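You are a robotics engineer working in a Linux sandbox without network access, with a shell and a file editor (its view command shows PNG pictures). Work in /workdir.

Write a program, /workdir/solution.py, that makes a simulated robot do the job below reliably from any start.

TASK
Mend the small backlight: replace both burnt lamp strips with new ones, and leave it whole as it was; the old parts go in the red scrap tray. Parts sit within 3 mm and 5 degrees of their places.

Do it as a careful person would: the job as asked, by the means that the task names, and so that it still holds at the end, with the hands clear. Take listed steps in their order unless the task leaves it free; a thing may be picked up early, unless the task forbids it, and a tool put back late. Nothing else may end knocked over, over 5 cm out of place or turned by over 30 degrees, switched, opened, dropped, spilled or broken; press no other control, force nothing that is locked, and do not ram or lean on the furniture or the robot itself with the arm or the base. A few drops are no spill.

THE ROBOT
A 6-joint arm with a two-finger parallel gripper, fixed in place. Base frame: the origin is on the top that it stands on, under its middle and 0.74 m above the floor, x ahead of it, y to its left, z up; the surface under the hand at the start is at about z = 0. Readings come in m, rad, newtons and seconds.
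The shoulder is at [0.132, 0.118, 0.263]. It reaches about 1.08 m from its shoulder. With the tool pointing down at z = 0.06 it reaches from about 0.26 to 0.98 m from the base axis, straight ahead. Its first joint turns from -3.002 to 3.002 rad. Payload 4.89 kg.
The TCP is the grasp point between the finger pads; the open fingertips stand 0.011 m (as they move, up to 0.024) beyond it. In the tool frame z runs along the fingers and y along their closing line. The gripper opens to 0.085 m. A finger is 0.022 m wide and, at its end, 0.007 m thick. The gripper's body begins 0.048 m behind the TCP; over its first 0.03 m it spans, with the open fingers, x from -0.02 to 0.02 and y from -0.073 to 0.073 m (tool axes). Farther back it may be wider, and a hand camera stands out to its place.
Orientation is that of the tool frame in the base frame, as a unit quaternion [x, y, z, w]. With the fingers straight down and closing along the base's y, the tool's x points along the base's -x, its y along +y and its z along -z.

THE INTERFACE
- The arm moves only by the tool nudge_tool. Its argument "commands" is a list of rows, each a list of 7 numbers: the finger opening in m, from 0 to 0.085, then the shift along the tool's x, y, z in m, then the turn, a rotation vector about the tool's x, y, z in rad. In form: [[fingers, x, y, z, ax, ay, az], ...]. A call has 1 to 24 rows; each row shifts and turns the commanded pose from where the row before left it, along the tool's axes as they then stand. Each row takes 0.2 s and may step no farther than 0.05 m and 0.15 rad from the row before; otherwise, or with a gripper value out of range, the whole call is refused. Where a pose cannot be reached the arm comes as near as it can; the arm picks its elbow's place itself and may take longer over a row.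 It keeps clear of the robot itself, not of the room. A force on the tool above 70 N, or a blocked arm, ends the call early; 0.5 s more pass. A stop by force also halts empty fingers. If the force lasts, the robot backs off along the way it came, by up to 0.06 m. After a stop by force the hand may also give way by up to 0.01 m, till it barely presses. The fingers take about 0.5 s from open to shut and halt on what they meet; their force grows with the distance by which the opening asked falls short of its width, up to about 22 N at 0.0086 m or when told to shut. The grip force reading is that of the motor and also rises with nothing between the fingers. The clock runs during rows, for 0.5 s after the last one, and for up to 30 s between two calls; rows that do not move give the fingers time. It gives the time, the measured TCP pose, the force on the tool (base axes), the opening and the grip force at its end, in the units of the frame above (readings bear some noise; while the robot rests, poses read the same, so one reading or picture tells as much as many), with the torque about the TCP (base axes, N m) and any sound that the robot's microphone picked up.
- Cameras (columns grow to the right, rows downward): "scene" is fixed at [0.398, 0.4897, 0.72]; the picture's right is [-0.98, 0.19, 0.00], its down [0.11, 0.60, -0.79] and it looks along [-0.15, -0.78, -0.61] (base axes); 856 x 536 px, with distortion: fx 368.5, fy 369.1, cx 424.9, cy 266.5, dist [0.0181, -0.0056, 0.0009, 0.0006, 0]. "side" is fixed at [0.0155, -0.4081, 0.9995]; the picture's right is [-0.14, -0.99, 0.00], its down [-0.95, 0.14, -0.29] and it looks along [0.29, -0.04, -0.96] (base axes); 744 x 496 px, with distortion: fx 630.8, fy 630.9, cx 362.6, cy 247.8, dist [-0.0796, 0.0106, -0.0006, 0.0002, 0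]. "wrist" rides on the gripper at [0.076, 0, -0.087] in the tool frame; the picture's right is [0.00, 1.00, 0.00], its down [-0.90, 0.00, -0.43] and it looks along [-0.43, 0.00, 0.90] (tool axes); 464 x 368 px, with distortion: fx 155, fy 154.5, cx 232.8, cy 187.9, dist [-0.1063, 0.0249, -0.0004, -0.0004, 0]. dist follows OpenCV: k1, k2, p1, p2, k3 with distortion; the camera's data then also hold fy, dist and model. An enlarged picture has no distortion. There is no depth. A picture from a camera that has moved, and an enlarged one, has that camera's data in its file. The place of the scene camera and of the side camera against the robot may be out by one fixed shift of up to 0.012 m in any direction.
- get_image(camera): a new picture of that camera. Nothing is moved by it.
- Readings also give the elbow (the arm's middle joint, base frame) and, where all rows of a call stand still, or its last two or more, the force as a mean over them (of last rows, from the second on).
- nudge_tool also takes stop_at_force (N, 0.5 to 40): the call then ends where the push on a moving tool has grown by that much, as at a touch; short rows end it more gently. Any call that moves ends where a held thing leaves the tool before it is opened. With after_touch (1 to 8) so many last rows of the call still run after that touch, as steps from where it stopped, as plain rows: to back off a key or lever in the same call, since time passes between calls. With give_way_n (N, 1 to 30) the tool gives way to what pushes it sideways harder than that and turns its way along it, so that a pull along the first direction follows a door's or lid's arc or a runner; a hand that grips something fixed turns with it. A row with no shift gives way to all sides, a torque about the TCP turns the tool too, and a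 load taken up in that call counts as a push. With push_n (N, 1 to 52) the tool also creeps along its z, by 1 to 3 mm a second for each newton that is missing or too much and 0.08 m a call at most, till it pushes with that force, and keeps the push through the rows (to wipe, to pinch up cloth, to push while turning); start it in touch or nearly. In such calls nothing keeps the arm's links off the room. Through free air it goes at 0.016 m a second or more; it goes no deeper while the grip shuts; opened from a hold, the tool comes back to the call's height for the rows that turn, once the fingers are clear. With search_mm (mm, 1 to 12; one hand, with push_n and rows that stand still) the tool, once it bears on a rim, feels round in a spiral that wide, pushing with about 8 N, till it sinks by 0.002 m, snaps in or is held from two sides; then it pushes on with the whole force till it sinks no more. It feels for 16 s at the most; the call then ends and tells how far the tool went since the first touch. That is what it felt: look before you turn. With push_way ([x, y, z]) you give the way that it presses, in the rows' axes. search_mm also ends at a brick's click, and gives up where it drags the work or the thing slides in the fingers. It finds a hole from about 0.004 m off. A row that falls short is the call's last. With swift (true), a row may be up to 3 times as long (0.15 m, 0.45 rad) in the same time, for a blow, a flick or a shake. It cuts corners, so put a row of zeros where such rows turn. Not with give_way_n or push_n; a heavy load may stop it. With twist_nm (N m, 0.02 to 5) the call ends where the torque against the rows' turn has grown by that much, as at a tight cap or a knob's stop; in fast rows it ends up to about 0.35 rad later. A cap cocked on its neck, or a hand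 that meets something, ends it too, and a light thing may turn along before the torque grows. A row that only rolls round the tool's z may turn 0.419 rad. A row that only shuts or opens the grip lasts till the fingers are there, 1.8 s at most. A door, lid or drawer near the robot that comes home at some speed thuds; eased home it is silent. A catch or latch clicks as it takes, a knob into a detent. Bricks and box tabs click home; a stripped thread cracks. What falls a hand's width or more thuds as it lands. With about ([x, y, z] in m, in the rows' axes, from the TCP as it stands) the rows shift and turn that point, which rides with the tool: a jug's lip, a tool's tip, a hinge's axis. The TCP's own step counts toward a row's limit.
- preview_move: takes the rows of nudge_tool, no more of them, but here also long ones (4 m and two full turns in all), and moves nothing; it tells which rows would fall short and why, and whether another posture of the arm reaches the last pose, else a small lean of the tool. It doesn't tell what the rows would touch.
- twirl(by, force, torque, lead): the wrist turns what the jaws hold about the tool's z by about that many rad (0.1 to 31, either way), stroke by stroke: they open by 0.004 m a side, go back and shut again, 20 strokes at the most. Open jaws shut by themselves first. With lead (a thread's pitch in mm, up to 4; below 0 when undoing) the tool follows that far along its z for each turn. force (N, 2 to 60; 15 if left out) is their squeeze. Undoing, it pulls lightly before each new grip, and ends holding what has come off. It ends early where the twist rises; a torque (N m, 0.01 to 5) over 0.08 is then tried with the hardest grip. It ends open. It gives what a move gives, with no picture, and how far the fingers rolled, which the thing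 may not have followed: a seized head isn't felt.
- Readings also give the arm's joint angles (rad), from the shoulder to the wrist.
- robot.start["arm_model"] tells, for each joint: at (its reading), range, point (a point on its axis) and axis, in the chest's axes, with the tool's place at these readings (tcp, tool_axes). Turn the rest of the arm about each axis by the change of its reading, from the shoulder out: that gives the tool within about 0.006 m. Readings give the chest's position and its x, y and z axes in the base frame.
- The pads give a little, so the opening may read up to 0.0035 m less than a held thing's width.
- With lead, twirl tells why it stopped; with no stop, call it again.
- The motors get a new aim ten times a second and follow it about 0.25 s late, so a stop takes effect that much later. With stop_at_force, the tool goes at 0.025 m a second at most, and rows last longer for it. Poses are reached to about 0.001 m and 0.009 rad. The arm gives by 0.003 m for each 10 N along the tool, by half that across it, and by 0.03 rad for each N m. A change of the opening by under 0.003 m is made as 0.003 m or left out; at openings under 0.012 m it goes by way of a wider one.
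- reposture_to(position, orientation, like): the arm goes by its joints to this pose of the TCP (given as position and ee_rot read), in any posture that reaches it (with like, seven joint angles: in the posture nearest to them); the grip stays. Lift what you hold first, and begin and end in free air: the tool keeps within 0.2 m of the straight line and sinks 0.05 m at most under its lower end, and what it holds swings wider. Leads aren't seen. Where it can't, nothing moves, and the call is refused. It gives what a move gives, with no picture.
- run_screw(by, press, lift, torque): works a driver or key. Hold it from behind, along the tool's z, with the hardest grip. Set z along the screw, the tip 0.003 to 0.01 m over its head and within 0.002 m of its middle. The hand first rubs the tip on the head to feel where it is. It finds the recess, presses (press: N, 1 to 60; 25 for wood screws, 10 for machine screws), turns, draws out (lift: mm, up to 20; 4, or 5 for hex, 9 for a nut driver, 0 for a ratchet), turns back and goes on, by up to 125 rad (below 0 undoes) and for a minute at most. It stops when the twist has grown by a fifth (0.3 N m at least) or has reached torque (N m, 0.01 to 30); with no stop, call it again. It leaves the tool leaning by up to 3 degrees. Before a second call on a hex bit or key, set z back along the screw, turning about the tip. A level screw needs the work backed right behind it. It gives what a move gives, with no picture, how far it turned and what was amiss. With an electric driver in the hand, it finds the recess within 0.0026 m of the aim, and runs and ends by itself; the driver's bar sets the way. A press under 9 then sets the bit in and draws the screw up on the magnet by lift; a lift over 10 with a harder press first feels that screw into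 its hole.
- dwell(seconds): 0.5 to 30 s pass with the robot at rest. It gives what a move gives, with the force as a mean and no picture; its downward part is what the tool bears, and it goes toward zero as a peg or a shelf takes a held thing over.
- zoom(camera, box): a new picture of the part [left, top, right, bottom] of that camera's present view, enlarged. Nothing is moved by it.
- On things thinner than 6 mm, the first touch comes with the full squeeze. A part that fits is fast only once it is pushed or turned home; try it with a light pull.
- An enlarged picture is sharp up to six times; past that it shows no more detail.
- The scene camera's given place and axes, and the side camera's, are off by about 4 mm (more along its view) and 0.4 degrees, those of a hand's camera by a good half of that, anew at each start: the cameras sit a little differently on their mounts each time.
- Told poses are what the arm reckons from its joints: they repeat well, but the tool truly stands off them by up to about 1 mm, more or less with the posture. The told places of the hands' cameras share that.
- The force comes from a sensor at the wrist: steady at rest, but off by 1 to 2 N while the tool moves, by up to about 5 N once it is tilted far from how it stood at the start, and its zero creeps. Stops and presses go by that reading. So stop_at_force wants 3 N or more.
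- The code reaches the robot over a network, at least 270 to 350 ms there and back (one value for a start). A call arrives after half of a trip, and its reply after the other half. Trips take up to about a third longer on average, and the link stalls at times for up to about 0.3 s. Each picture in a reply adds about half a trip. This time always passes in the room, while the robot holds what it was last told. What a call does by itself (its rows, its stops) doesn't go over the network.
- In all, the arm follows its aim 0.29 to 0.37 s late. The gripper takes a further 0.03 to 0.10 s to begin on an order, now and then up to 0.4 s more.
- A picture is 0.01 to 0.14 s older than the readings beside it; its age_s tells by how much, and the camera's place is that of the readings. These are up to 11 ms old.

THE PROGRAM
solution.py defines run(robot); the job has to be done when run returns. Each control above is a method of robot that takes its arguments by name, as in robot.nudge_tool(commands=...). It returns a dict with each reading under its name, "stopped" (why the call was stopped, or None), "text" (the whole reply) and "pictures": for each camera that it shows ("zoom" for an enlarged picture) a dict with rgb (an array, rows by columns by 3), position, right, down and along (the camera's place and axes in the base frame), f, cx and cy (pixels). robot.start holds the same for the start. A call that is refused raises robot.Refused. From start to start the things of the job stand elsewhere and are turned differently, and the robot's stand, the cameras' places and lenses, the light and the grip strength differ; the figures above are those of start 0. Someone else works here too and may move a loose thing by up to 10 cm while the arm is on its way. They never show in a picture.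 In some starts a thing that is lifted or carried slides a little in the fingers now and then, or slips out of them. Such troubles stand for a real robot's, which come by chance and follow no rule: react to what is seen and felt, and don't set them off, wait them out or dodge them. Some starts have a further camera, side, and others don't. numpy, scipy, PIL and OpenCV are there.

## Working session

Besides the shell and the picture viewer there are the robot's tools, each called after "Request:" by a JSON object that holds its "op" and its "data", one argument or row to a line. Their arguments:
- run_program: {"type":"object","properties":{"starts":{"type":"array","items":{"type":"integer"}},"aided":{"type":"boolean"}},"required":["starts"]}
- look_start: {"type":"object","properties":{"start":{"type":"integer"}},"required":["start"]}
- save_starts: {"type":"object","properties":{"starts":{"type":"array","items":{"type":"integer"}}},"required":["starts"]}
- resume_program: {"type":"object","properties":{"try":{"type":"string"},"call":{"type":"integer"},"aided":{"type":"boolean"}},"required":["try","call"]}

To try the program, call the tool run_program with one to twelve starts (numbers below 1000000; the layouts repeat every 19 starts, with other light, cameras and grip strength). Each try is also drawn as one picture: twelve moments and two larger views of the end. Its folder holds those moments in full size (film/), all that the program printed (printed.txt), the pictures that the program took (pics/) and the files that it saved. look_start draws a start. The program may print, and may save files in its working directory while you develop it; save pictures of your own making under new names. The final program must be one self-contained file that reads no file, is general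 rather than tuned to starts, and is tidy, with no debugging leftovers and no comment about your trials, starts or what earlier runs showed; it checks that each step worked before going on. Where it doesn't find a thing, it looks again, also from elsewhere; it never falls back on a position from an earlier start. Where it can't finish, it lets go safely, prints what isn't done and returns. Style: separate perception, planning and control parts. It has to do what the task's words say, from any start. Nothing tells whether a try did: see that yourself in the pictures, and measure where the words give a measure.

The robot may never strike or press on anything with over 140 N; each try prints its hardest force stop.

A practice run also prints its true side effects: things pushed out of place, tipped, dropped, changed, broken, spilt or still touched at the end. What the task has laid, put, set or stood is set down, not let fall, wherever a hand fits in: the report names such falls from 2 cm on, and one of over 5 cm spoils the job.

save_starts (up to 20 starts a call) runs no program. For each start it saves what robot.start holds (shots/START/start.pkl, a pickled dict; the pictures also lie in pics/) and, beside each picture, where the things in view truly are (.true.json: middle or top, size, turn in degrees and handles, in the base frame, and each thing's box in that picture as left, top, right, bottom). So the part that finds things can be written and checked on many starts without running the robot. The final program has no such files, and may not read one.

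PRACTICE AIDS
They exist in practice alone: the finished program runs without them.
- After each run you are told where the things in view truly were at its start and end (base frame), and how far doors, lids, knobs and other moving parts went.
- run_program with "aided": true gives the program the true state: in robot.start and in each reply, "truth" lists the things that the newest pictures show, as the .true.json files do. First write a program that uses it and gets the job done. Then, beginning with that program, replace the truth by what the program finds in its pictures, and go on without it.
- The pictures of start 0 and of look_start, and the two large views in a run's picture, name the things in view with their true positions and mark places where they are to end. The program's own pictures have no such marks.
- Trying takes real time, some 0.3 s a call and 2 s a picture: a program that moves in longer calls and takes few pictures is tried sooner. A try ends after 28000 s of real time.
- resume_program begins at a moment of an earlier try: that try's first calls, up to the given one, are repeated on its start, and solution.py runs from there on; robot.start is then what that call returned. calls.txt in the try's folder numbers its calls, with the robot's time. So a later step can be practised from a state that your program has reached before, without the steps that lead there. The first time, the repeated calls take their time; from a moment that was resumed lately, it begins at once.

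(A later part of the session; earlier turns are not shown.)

Request:
{"op": "resume_program", "data": {
  "try": "041_start819",
  "call": 236,
  "aided": true
}}

```text
start 819: the program ran to its end; ended at 390 s after 2 calls; force stops 0; side effects: none; picture: runs/045_start819/film.png
truly, at the start (base frame, m): white lamp strip middle [0.317, -0.19, 0.022], turned -90.0 degrees; spacer peg middle [0.236, -0.37, 0.03], turned -90.0 degrees; white lamp strip middle [0.292, -0.47, 0.025], turned -90.0 degrees; spacer peg middle [0.236, -0.47, 0.03], turned -90.0 degrees; white lamp strip middle [0.317, -0.25, 0.022], turned -90.0 degrees; spacer peg middle [0.236, -0.57, 0.03], turned -90.0 degrees; white lamp strip middle [0.292, -0.67, 0.025], turned -90.0 degrees; spacer peg middle [0.236, -0.67, 0.03], turned -90.0 degrees; burnt lamp strip middle [0.292, -0.37, 0.025], turned -90.0 degrees; burnt lamp strip middle [0.292, -0.57, 0.025], turned -90.0 degrees; scrap tray top [0.292, -0.825, 0.012], turned -90.0 degrees; leaflet middle [0.551, -0.494, 0.133], turned -91.0 degrees; backlight pan middle [0.292, -0.52, 0.017], turned -90.0 degrees; grey job board middle [0.292, -0.525, 0.01], turned -90.0 degrees
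truly, at the end (base frame, m): white lamp strip middle [0.292, -0.57, 0.025], turned -90.0 degrees; spacer peg middle [0.236, -0.37, 0.029], turned -90.0 degrees; white lamp strip middle [0.292, -0.47, 0.025], turned -90.0 degrees; spacer peg middle [0.236, -0.47, 0.03], turned -90.0 degrees; white lamp strip middle [0.292, -0.37, 0.025], turned -90.0 degrees; spacer peg middle [0.236, -0.57, 0.029], turned -90.0 degrees; white lamp strip middle [0.292, -0.67, 0.025], turned -90.0 degrees; spacer peg middle [0.236, -0.67, 0.03], turned -90.0 degrees; burnt lamp strip middle [0.306, -0.844, 0.022], turned -90.0 degrees; burnt lamp strip middle [0.281, -0.807, 0.022], turned -90.0 degrees; scrap tray top [0.292, -0.825, 0.012], turned -90.0 degrees; red scrap tray middle [0.292, -0.825, 0.021], turned -90.0 degrees; backlight pan middle [0.292, -0.52, 0.017], turned -90.0 degrees; grey job board middle [0.292, -0.525, 0.01], turned -90.0 degrees; leaflet middle [0.551, -0.494, 0.133], turned -91.0 degrees
TILTS {'peg': [0, 0, 0, 0], 'strip': [0, 0, 0, 0]}
```

Request:
{"op": "resume_program", "data": {
  "try": "041_start820",
  "call": 236,
  "aided": true
}}

```text
start 820: the program ran to its end; ended at 390 s after 2 calls; force stops 0; side effects: none; picture: runs/046_start820/film.png
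truly, at the start (base frame, m): white lamp strip middle [0.288, 0.161, 0.022], turned -45.0 degrees; spacer peg middle [0.358, -0.024, 0.03], turned -45.0 degrees; white lamp strip middle [0.468, -0.055, 0.025], turned -45.0 degrees; spacer peg middle [0.429, -0.095, 0.03], turned -45.0 degrees; white lamp strip middle [0.33, 0.118, 0.022], turned -45.0 degrees; spacer peg middle [0.499, -0.165, 0.03], turned -45.0 degrees; white lamp strip middle [0.61, -0.197, 0.025], turned -45.0 degrees; spacer peg middle [0.57, -0.236, 0.03], turned -45.0 degrees; burnt lamp strip middle [0.397, 0.016, 0.025], turned -45.0 degrees; burnt lamp strip middle [0.539, -0.126, 0.025], turned -45.0 degrees; scrap tray top [0.719, -0.306, 0.012], turned -45.0 degrees; backlight pan middle [0.503, -0.091, 0.017], turned -45.0 degrees; grey job board middle [0.507, -0.094, 0.01], turned -45.0 degrees; leaflet middle [0.687, 0.133, 0.133], turned -46.0 degrees; red scrap tray middle [0.719, -0.306, 0.021], turned -45.0 degrees
truly, at the end (base frame, m): white lamp strip middle [0.538, -0.125, 0.025], turned -45.0 degrees; spacer peg middle [0.357, -0.023, 0.029], turned -49.0 degrees; white lamp strip middle [0.468, -0.055, 0.025], turned -45.0 degrees; spacer peg middle [0.428, -0.094, 0.03], turned -45.0 degrees; white lamp strip middle [0.397, 0.016, 0.025], turned -45.0 degrees; spacer peg middle [0.499, -0.165, 0.029], turned -45.0 degrees; white lamp strip middle [0.609, -0.196, 0.025], turned -45.0 degrees; spacer peg middle [0.57, -0.236, 0.03], turned -45.0 degrees; burnt lamp strip middle [0.742, -0.309, 0.022], turned -45.0 degrees; burnt lamp strip middle [0.697, -0.301, 0.022], turned -45.0 degrees; scrap tray top [0.719, -0.306, 0.012], turned -45.0 degrees; red scrap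 tray middle [0.719, -0.306, 0.021], turned -45.0 degrees; backlight pan middle [0.503, -0.09, 0.017], turned -45.0 degrees; grey job board middle [0.507, -0.094, 0.01], turned -45.0 degrees
TILTS {'peg': [0, 0, 0, 0], 'strip': [0, 0, 0, 0]}
```

Request:
{"op": "resume_program", "data": {
  "try": "041_start821",
  "call": 239,
  "aided": true
}}

```text
start 821: the program ran to its end; ended at 398 s after 2 calls; force stops 0; side effects: none; picture: runs/047_start821/film.png
truly, at the start (base frame, m): white lamp strip middle [0.856, -0.319, 0.015], turned 130.0 degrees; spacer peg middle [0.63, -0.236, 0.03], turned 180.0 degrees; white lamp strip middle [0.53, -0.292, 0.025], turned 180.0 degrees; spacer peg middle [0.53, -0.236, 0.03], turned 180.0 degrees; white lamp strip middle [0.75, -0.317, 0.022], turned 180.0 degrees; spacer peg middle [0.43, -0.236, 0.03], turned 180.0 degrees; white lamp strip middle [0.33, -0.292, 0.025], turned 180.0 degrees; spacer peg middle [0.33, -0.236, 0.03], turned 180.0 degrees; burnt lamp strip middle [0.63, -0.292, 0.025], turned 180.0 degrees; burnt lamp strip middle [0.43, -0.292, 0.025], turned 180.0 degrees; scrap tray top [0.175, -0.292, 0.012], turned 180.0 degrees; backlight pan middle [0.48, -0.292, 0.017], turned 180.0 degrees; grey job board middle [0.475, -0.292, 0.01], turned 180.0 degrees; red scrap tray middle [0.175, -0.292, 0.021], turned 180.0 degrees; leaflet middle [0.404, -0.576, 0.133], turned 178.0 degrees
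truly, at the end (base frame, m): white lamp strip middle [0.43, -0.292, 0.025], turned -180.0 degrees; spacer peg middle [0.63, -0.236, 0.03], turned -180.0 degrees; white lamp strip middle [0.53, -0.292, 0.025], turned 180.0 degrees; spacer peg middle [0.53, -0.236, 0.03], turned 180.0 degrees; white lamp strip middle [0.63, -0.292, 0.025], turned 180.0 degrees; spacer peg middle [0.43, -0.236, 0.029], turned -179.0 degrees; white lamp strip middle [0.33, -0.292, 0.025], turned 180.0 degrees; spacer peg middle [0.33, -0.236, 0.03], turned 180.0 degrees; burnt lamp strip middle [0.192, -0.305, 0.022], turned -180.0 degrees; burnt lamp strip middle [0.168, -0.306, 0.022], turned 180.0 degrees; scrap tray top [0.175, -0.292, 0.012], turned 180.0 degrees; red scrap tray middle [0.175, -0.292, 0.021], turned 180.0 degrees; backlight pan middle [0.48, -0.292, 0.017], turned 180.0 degrees; grey job board middle [0.475, -0.292, 0.01], turned 180.0 degrees; leaflet middle [0.404, -0.576, 0.133], turned 178.0 degrees
TILTS {'peg': [0, 0, 0, 0], 'strip': [0, 0, 0, 0]}
```

Request:
{"op": "resume_program", "data": {
  "try": "041_start822",
  "call": 270,
  "aided": true
}}

```text
start 822: the program ran to its end; ended at 421 s after 2 calls; force stops 0; side effects: none; picture: runs/048_start822/film.png
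truly, at the start (base frame, m): white lamp strip middle [0.344, -0.108, 0.018], turned 92.0 degrees; spacer peg middle [0.236, -0.32, 0.03], turned -90.0 degrees; white lamp strip middle [0.292, -0.42, 0.025], turned -90.0 degrees; spacer peg middle [0.236, -0.42, 0.03], turned -90.0 degrees; white lamp strip middle [0.317, -0.2, 0.022], turned -90.0 degrees; spacer peg middle [0.236, -0.52, 0.03], turned -90.0 degrees; white lamp strip middle [0.292, -0.62, 0.025], turned -90.0 degrees; spacer peg middle [0.236, -0.62, 0.03], turned -90.0 degrees; burnt lamp strip middle [0.292, -0.32, 0.025], turned -90.0 degrees; burnt lamp strip middle [0.292, -0.52, 0.025], turned -90.0 degrees; scrap tray top [0.292, -0.775, 0.012], turned -90.0 degrees; leaflet middle [0.57, -0.48, 0.133], turned -92.0 degrees; backlight pan middle [0.292, -0.47, 0.017], turned -90.0 degrees; grey job board middle [0.292, -0.475, 0.01], turned -90.0 degrees
truly, at the end (base frame, m): white lamp strip middle [0.292, -0.52, 0.025], turned -90.0 degrees; spacer peg middle [0.236, -0.32, 0.029], turned -92.0 degrees; white lamp strip middle [0.292, -0.42, 0.025], turned -90.0 degrees; spacer peg middle [0.236, -0.42, 0.03], turned -90.0 degrees; white lamp strip middle [0.292, -0.32, 0.025], turned -90.0 degrees; spacer peg middle [0.236, -0.52, 0.029], turned -83.0 degrees; white lamp strip middle [0.292, -0.62, 0.025], turned -90.0 degrees; spacer peg middle [0.236, -0.62, 0.03], turned -90.0 degrees; burnt lamp strip middle [0.306, -0.793, 0.022], turned -90.0 degrees; burnt lamp strip middle [0.279, -0.758, 0.022], turned -90.0 degrees; scrap tray top [0.292, -0.775, 0.012], turned -90.0 degrees; red scrap tray middle [0.292, -0.775, 0.021], turned -90.0 degrees; backlight pan middle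 [0.292, -0.47, 0.017], turned -90.0 degrees; grey job board middle [0.292, -0.475, 0.01], turned -90.0 degrees; leaflet middle [0.57, -0.48, 0.133], turned -92.0 degrees
TILTS {'peg': [0, 0, 0, 0], 'strip': [0, 0, 0, 0]}
```

Request:
{"op": "resume_program", "data": {
  "try": "041_start823",
  "call": 328,
  "aided": true
}}

```text
start 823: the program ran to its end; ended at 561 s after 2 calls; force stops 0; side effects: none; picture: runs/049_start823/film.png
truly, at the start (base frame, m): white lamp strip middle [0.338, -0.144, 0.015], turned 142.0 degrees; spacer peg middle [0.236, -0.37, 0.03], turned -90.0 degrees; white lamp strip middle [0.292, -0.47, 0.025], turned -90.0 degrees; spacer peg middle [0.236, -0.47, 0.03], turned -90.0 degrees; white lamp strip middle [0.395, -0.277, 0.017], turned -107.0 degrees; spacer peg middle [0.236, -0.57, 0.03], turned -90.0 degrees; white lamp strip middle [0.292, -0.67, 0.025], turned -90.0 degrees; spacer peg middle [0.236, -0.67, 0.03], turned -90.0 degrees; burnt lamp strip middle [0.292, -0.37, 0.025], turned -90.0 degrees; burnt lamp strip middle [0.292, -0.57, 0.025], turned -90.0 degrees; scrap tray top [0.292, -0.825, 0.012], turned -90.0 degrees
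truly, at the end (base frame, m): white lamp strip middle [0.292, -0.37, 0.025], turned -90.0 degrees; spacer peg middle [0.236, -0.37, 0.029], turned -94.0 degrees; white lamp strip middle [0.292, -0.47, 0.025], turned -90.0 degrees; spacer peg middle [0.236, -0.47, 0.03], turned -90.0 degrees; white lamp strip middle [0.292, -0.57, 0.025], turned -90.0 degrees; spacer peg middle [0.236, -0.57, 0.029], turned -116.0 degrees; white lamp strip middle [0.292, -0.67, 0.025], turned -90.0 degrees; spacer peg middle [0.236, -0.67, 0.03], turned -90.0 degrees; burnt lamp strip middle [0.308, -0.844, 0.022], turned -90.0 degrees; burnt lamp strip middle [0.281, -0.807, 0.022], turned -90.0 degrees; scrap tray top [0.292, -0.825, 0.012], turned -90.0 degrees; red scrap tray middle [0.292, -0.825, 0.021], turned -90.0 degrees; backlight pan middle [0.292, -0.52, 0.017], turned -90.0 degrees; grey job board middle [0.292, -0.525, 0.01], turned -90.0 degrees; leaflet middle [0.565, -0.563, 0.133], turned -91.0 degrees
TILTS {'peg': [1, 0, 0, 0], 'strip': [0, 0, 0, 0]}
```

Request:
{"op": "resume_program", "data": {
  "try": "041_start824",
  "call": 236,
  "aided": true
}}

```text
start 824: the program ran to its end; ended at 368 s after 2 calls; force stops 0; side effects: none; picture: runs/050_start824/film.png
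truly, at the start (base frame, m): white lamp strip middle [0.317, -0.14, 0.022], turned -90.0 degrees; spacer peg middle [0.236, -0.32, 0.03], turned -90.0 degrees; white lamp strip middle [0.292, -0.42, 0.025], turned -90.0 degrees; spacer peg middle [0.236, -0.42, 0.03], turned -90.0 degrees; white lamp strip middle [0.317, -0.2, 0.022], turned -90.0 degrees; spacer peg middle [0.236, -0.52, 0.03], turned -90.0 degrees; white lamp strip middle [0.292, -0.62, 0.025], turned -90.0 degrees; spacer peg middle [0.236, -0.62, 0.03], turned -90.0 degrees; burnt lamp strip middle [0.292, -0.32, 0.025], turned -90.0 degrees; burnt lamp strip middle [0.292, -0.52, 0.025], turned -90.0 degrees; scrap tray top [0.292, -0.775, 0.012], turned -90.0 degrees; leaflet middle [0.57, -0.443, 0.133], turned -86.0 degrees; backlight pan middle [0.292, -0.47, 0.017], turned -90.0 degrees; grey job board middle [0.292, -0.475, 0.01], turned -90.0 degrees
truly, at the end (base frame, m): white lamp strip middle [0.292, -0.52, 0.025], turned -90.0 degrees; spacer peg middle [0.236, -0.32, 0.029], turned -46.0 degrees; white lamp strip middle [0.292, -0.42, 0.025], turned -90.0 degrees; spacer peg middle [0.236, -0.42, 0.03], turned -90.0 degrees; white lamp strip middle [0.292, -0.32, 0.025], turned -90.0 degrees; spacer peg middle [0.236, -0.52, 0.029], turned -75.0 degrees; white lamp strip middle [0.292, -0.62, 0.025], turned -90.0 degrees; spacer peg middle [0.236, -0.62, 0.03], turned -90.0 degrees; burnt lamp strip middle [0.307, -0.793, 0.022], turned -90.0 degrees; burnt lamp strip middle [0.281, -0.757, 0.022], turned -90.0 degrees; scrap tray top [0.292, -0.775, 0.012], turned -90.0 degrees; red scrap tray middle [0.292, -0.775, 0.021], turned -90.0 degrees; backlight pan middle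 [0.292, -0.47, 0.017], turned -90.0 degrees; grey job board middle [0.292, -0.475, 0.01], turned -90.0 degrees
TILTS {'peg': [0, 0, 0, 0], 'strip': [0, 0, 0, 0]}
```

Request:
{"op": "resume_program", "data": {
  "try": "041_start825",
  "call": 237,
  "aided": true
}}

```text
start 825: the program ran to its end; ended at 351 s after 2 calls; force stops 0; side effects: none; picture: runs/051_start825/film.png
truly, at the start (base frame, m): white lamp strip middle [0.863, -0.315, 0.01], turned -163.0 degrees; spacer peg middle [0.63, -0.236, 0.03], turned 180.0 degrees; white lamp strip middle [0.53, -0.292, 0.025], turned 180.0 degrees; spacer peg middle [0.53, -0.236, 0.03], turned 180.0 degrees; white lamp strip middle [0.75, -0.317, 0.022], turned 180.0 degrees; spacer peg middle [0.43, -0.236, 0.03], turned 180.0 degrees; white lamp strip middle [0.33, -0.292, 0.025], turned 180.0 degrees; spacer peg middle [0.33, -0.236, 0.03], turned 180.0 degrees; burnt lamp strip middle [0.63, -0.292, 0.025], turned 180.0 degrees; burnt lamp strip middle [0.43, -0.292, 0.025], turned 180.0 degrees; scrap tray top [0.175, -0.292, 0.012], turned 180.0 degrees; red scrap tray middle [0.175, -0.292, 0.021], turned 180.0 degrees; leaflet middle [0.514, -0.554, 0.133], turned 176.0 degrees
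truly, at the end (base frame, m): white lamp strip middle [0.43, -0.292, 0.025], turned 180.0 degrees; spacer peg middle [0.63, -0.236, 0.029], turned 180.0 degrees; white lamp strip middle [0.53, -0.292, 0.025], turned 180.0 degrees; spacer peg middle [0.53, -0.236, 0.03], turned 180.0 degrees; white lamp strip middle [0.63, -0.292, 0.025], turned 180.0 degrees; spacer peg middle [0.43, -0.236, 0.029], turned -164.0 degrees; white lamp strip middle [0.33, -0.292, 0.025], turned 180.0 degrees; spacer peg middle [0.33, -0.236, 0.03], turned 180.0 degrees; burnt lamp strip middle [0.193, -0.306, 0.022], turned 180.0 degrees; burnt lamp strip middle [0.166, -0.306, 0.022], turned -180.0 degrees; scrap tray top [0.175, -0.292, 0.012], turned 180.0 degrees; red scrap tray middle [0.175, -0.292, 0.021], turned 180.0 degrees; backlight pan middle [0.48, -0.292, 0.017], turned 180.0 degrees; grey job board middle [0.475, -0.292, 0.01], turned 180.0 degrees
TILTS {'peg': [0, 0, 0, 0], 'strip': [0, 0, 0, 0]}
```

```bash
cd /workdir && cp tmp/final_v10.py solution.py && md5sum solution.py runs/041_start825/solution.py
```

```text
bdc45062e7ae8de364721f94826acc0e  solution.py
bdc45062e7ae8de364721f94826acc0e  runs/041_start825/solution.py
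```

```bash
cd /workdir && cat > tmp/sheet.py <<'EOF'
import cv2,numpy as np,glob,sys
for r in sys.argv[1:]:
    calls=[l.split()[0] for l in open(f'runs/{r}/calls.txt') if l.split()[3]=='zoom']
    p=sorted(glob.glob(f'runs/{r}/pics/*_zoom.png'))
    items=list(zip(calls,p))[7:]
    keep=[(c,f) for i,(c,f) in enumerate(items) if i+1==len(items) or int(items[i+1][0])!=int(c)+1]
    ims=[]
    for c,f in keep:
        i=cv2.imread(f); s=min(180/i.shape[1],160/i.shape[0]); i=cv2.resize(i,None,fx=s,fy=s,interpolation=cv2.INTER_AREA)
        t=np.zeros((160,180,3),np.uint8); t[:i.shape[0],:i.shape[1]]=i[:160,:180]
        cv2.putText(t,c,(2,14),0,0.5,(0,255,255),1); ims.append(t)
    while len(ims)%10: ims.append(np.zeros_like(ims[0]))
    cv2.imwrite(f'tmp/sheet_{r}.png',np.vstack([np.hstack(ims[k:k+10]) for k in range(0,len(ims),10)]))
EOF
python3 tmp/sheet.py 040_start808 040_start809 041_start818 041_start822 041_start823
```

```text
(no output)
```

View /workdir/tmp/sheet_040_start808.png

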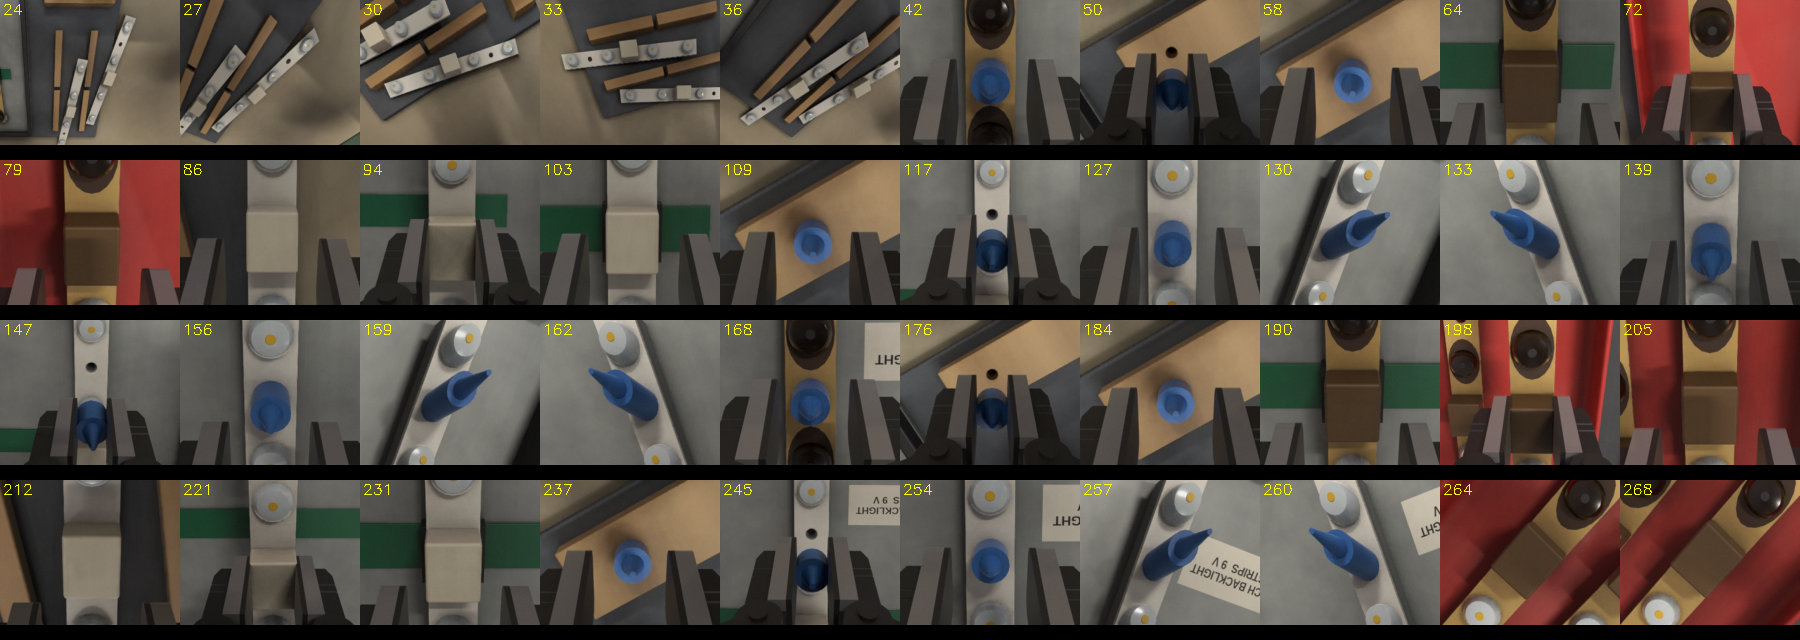

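View /workdir/tmp/sheet_040_start809.png

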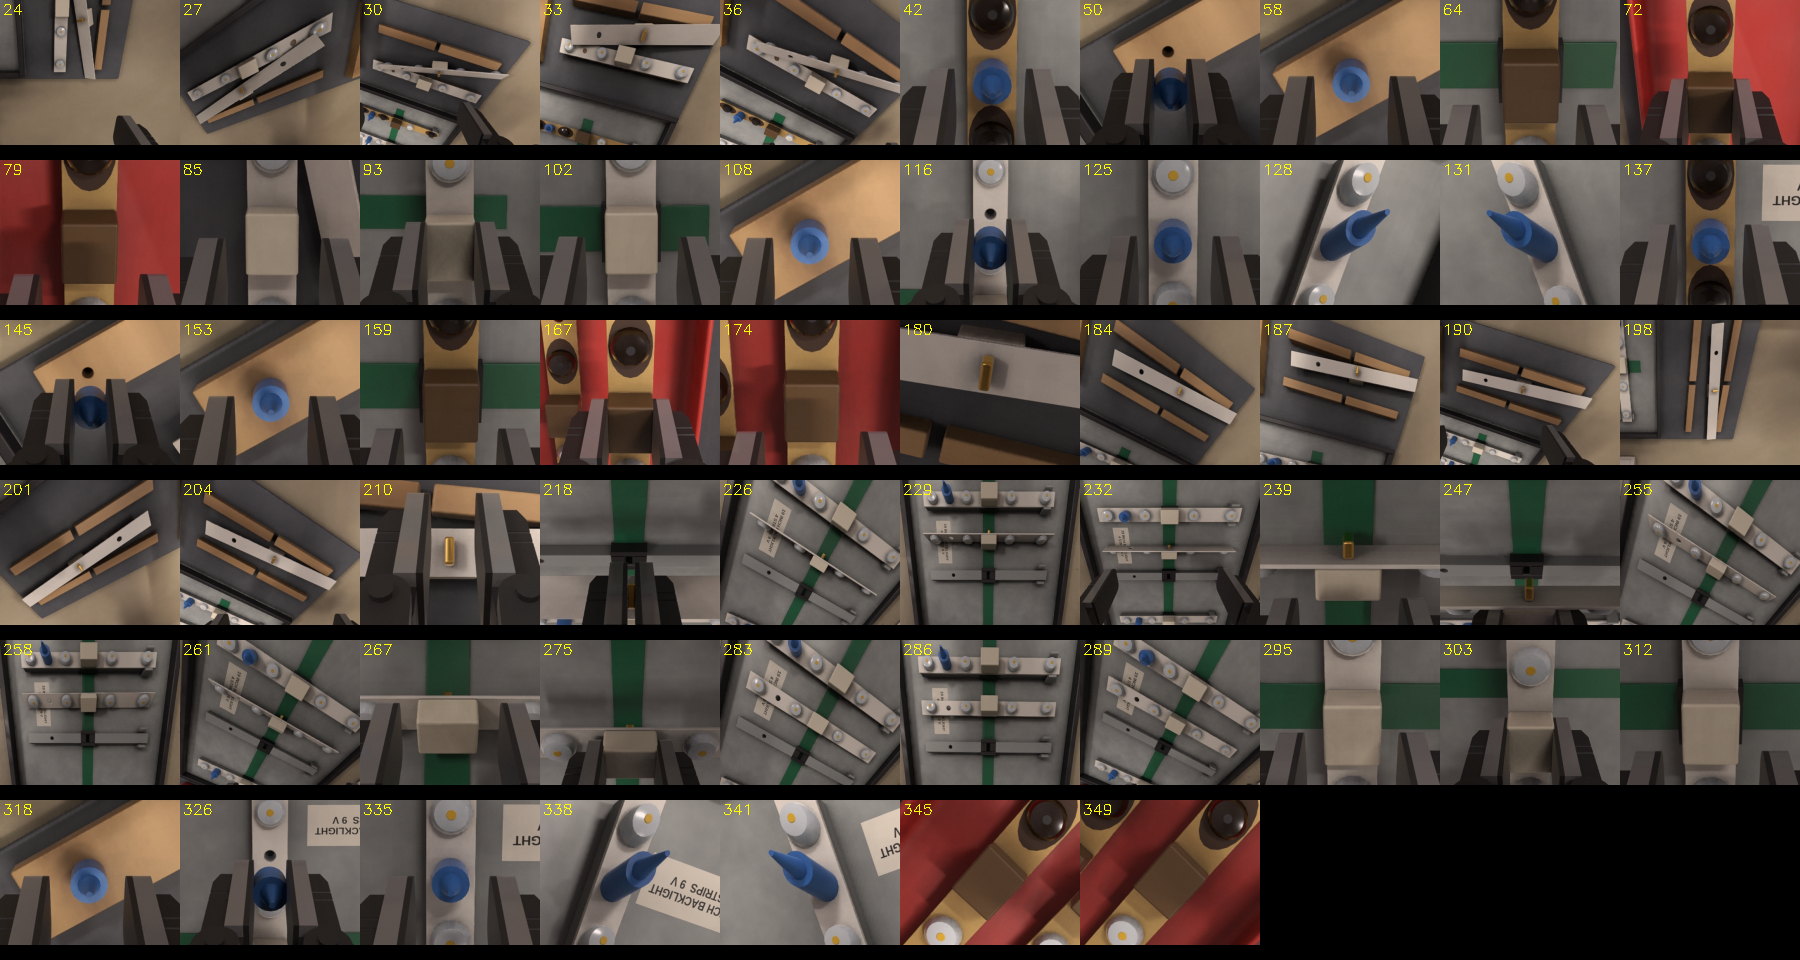

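View /workdir/tmp/sheet_041_start818.png

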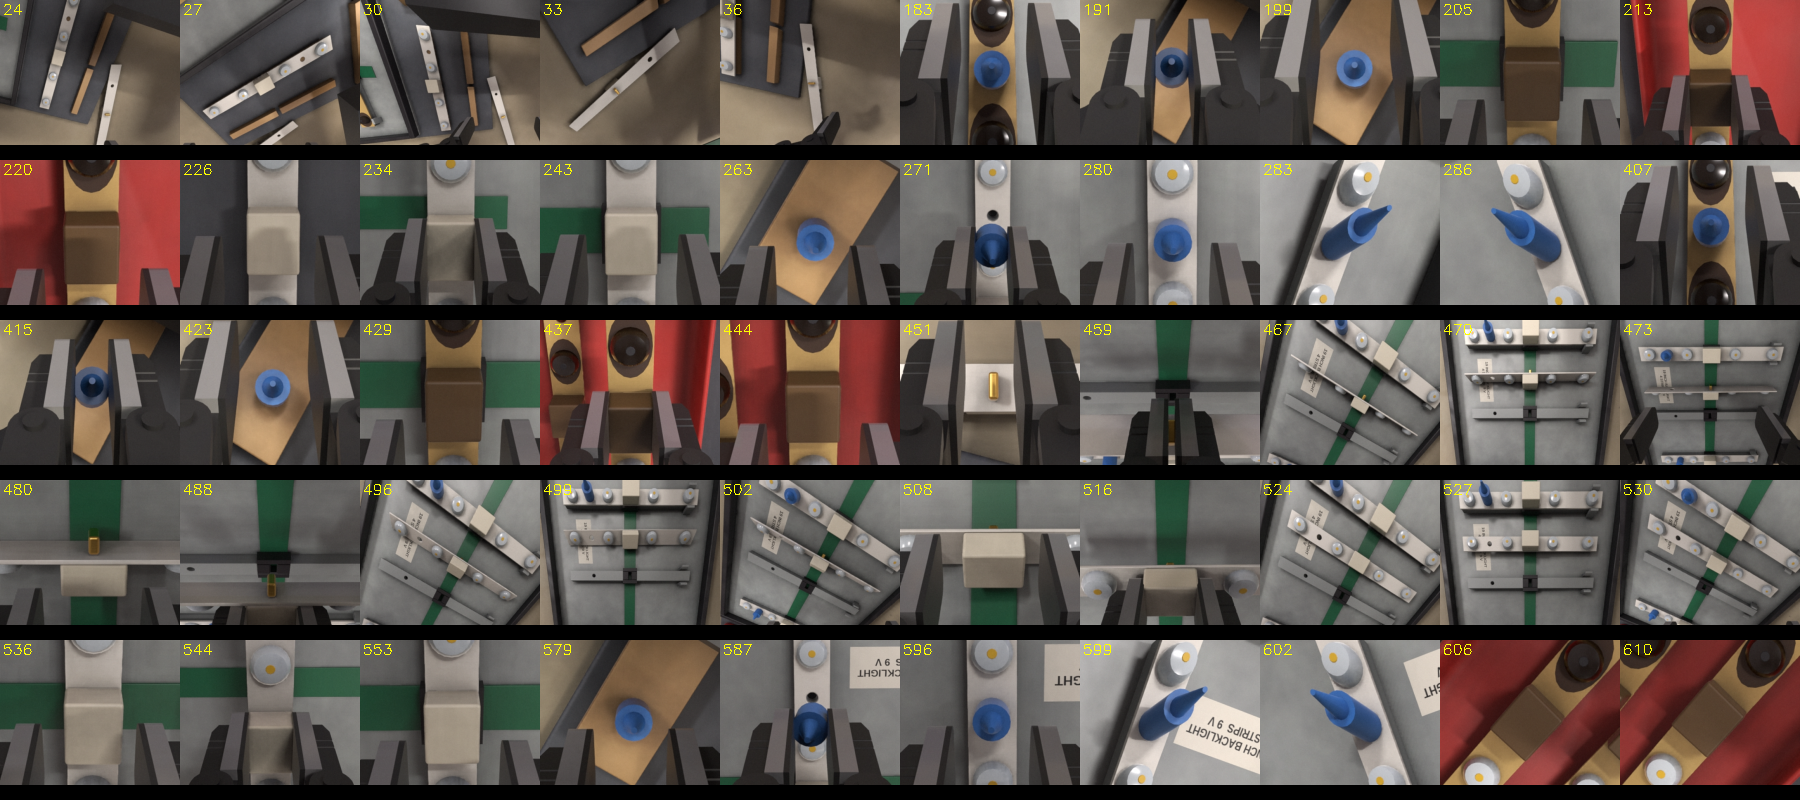

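View /workdir/tmp/sheet_041_start822.png

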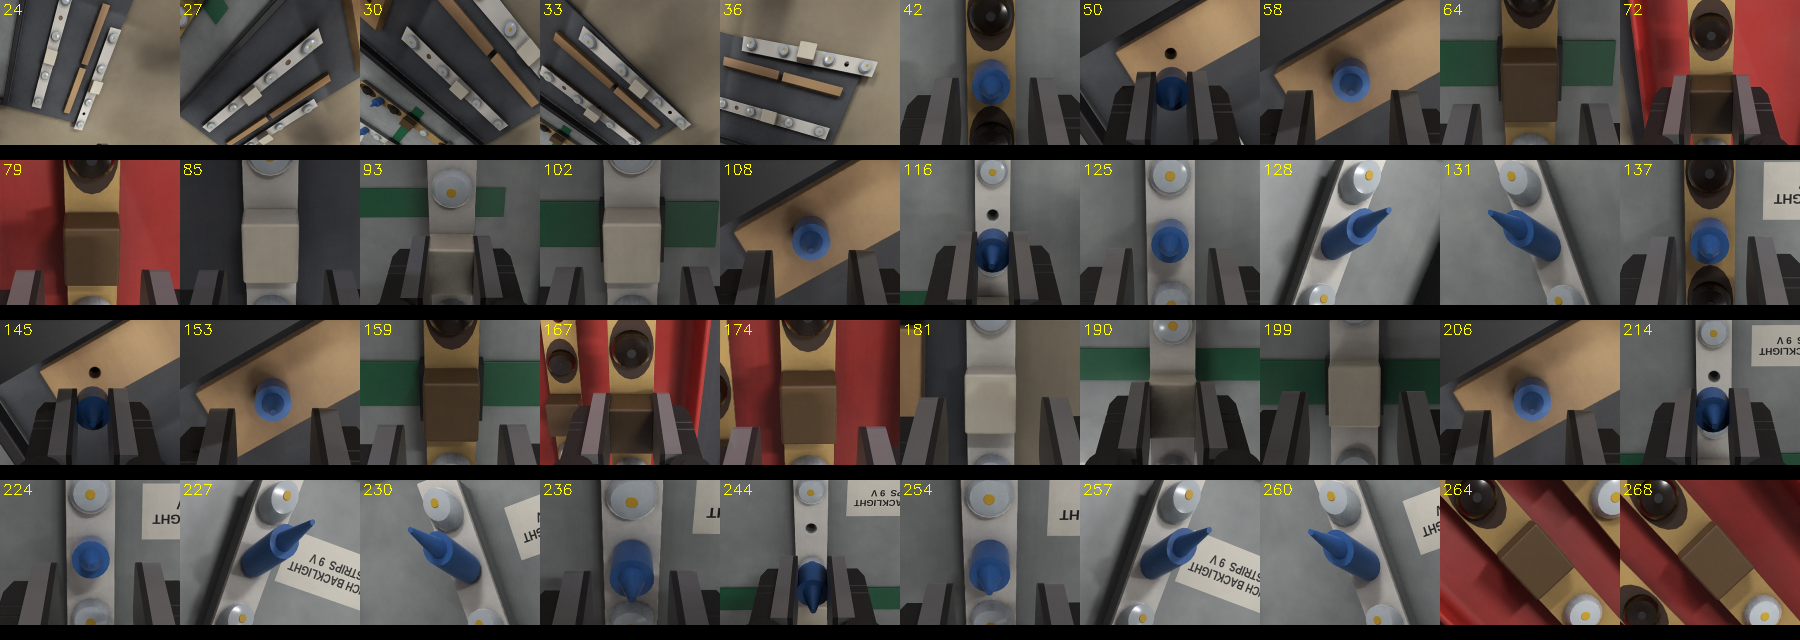

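View /workdir/tmp/sheet_041_start823.png

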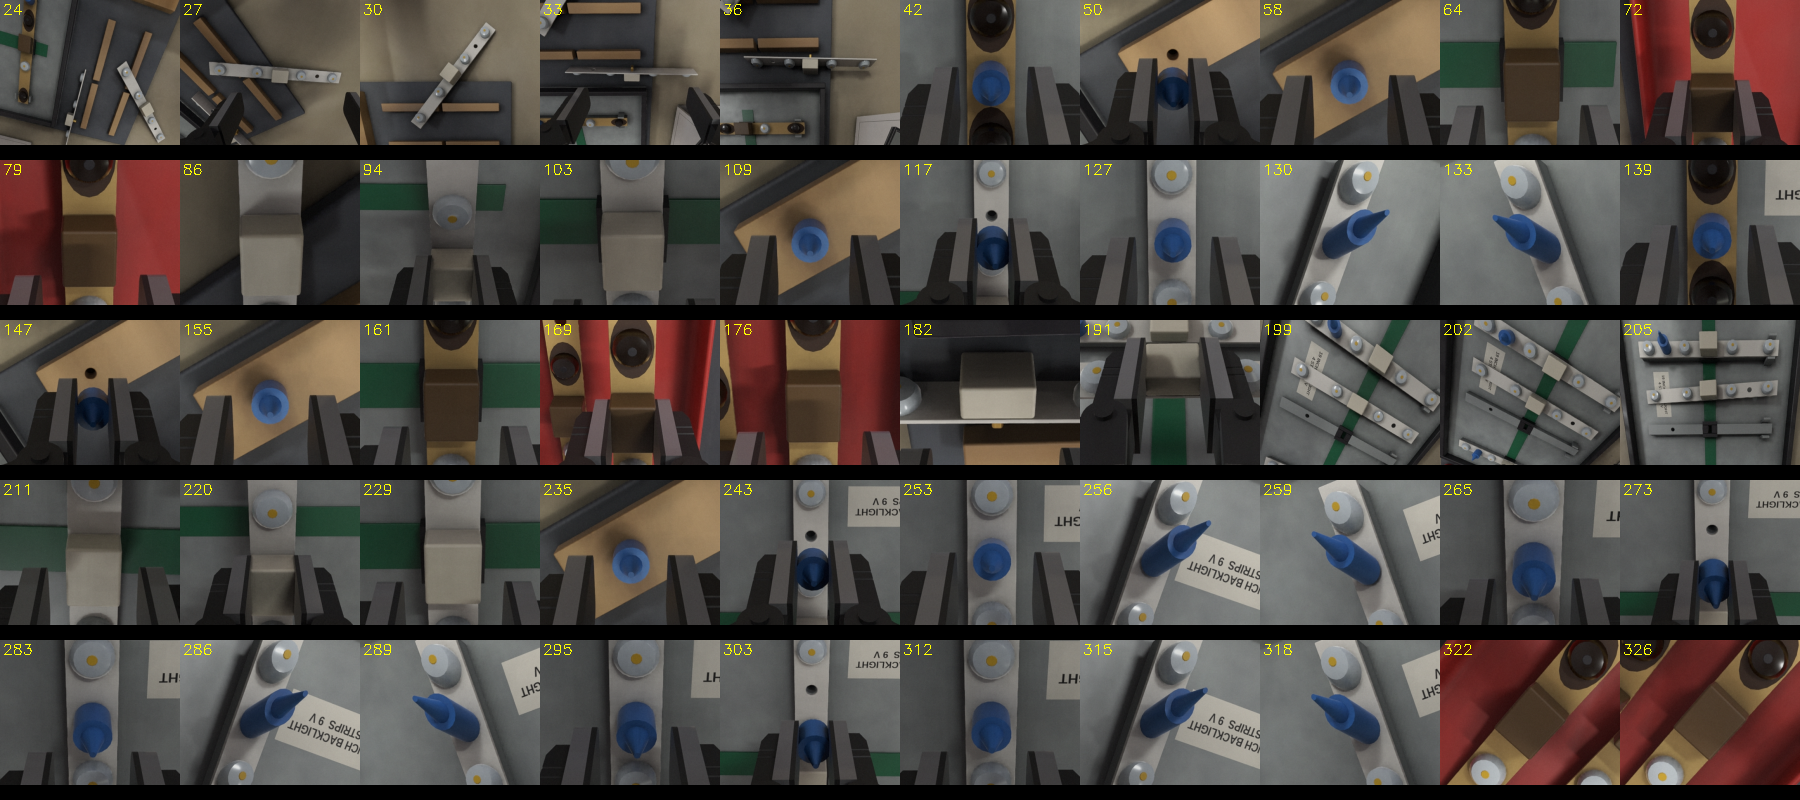

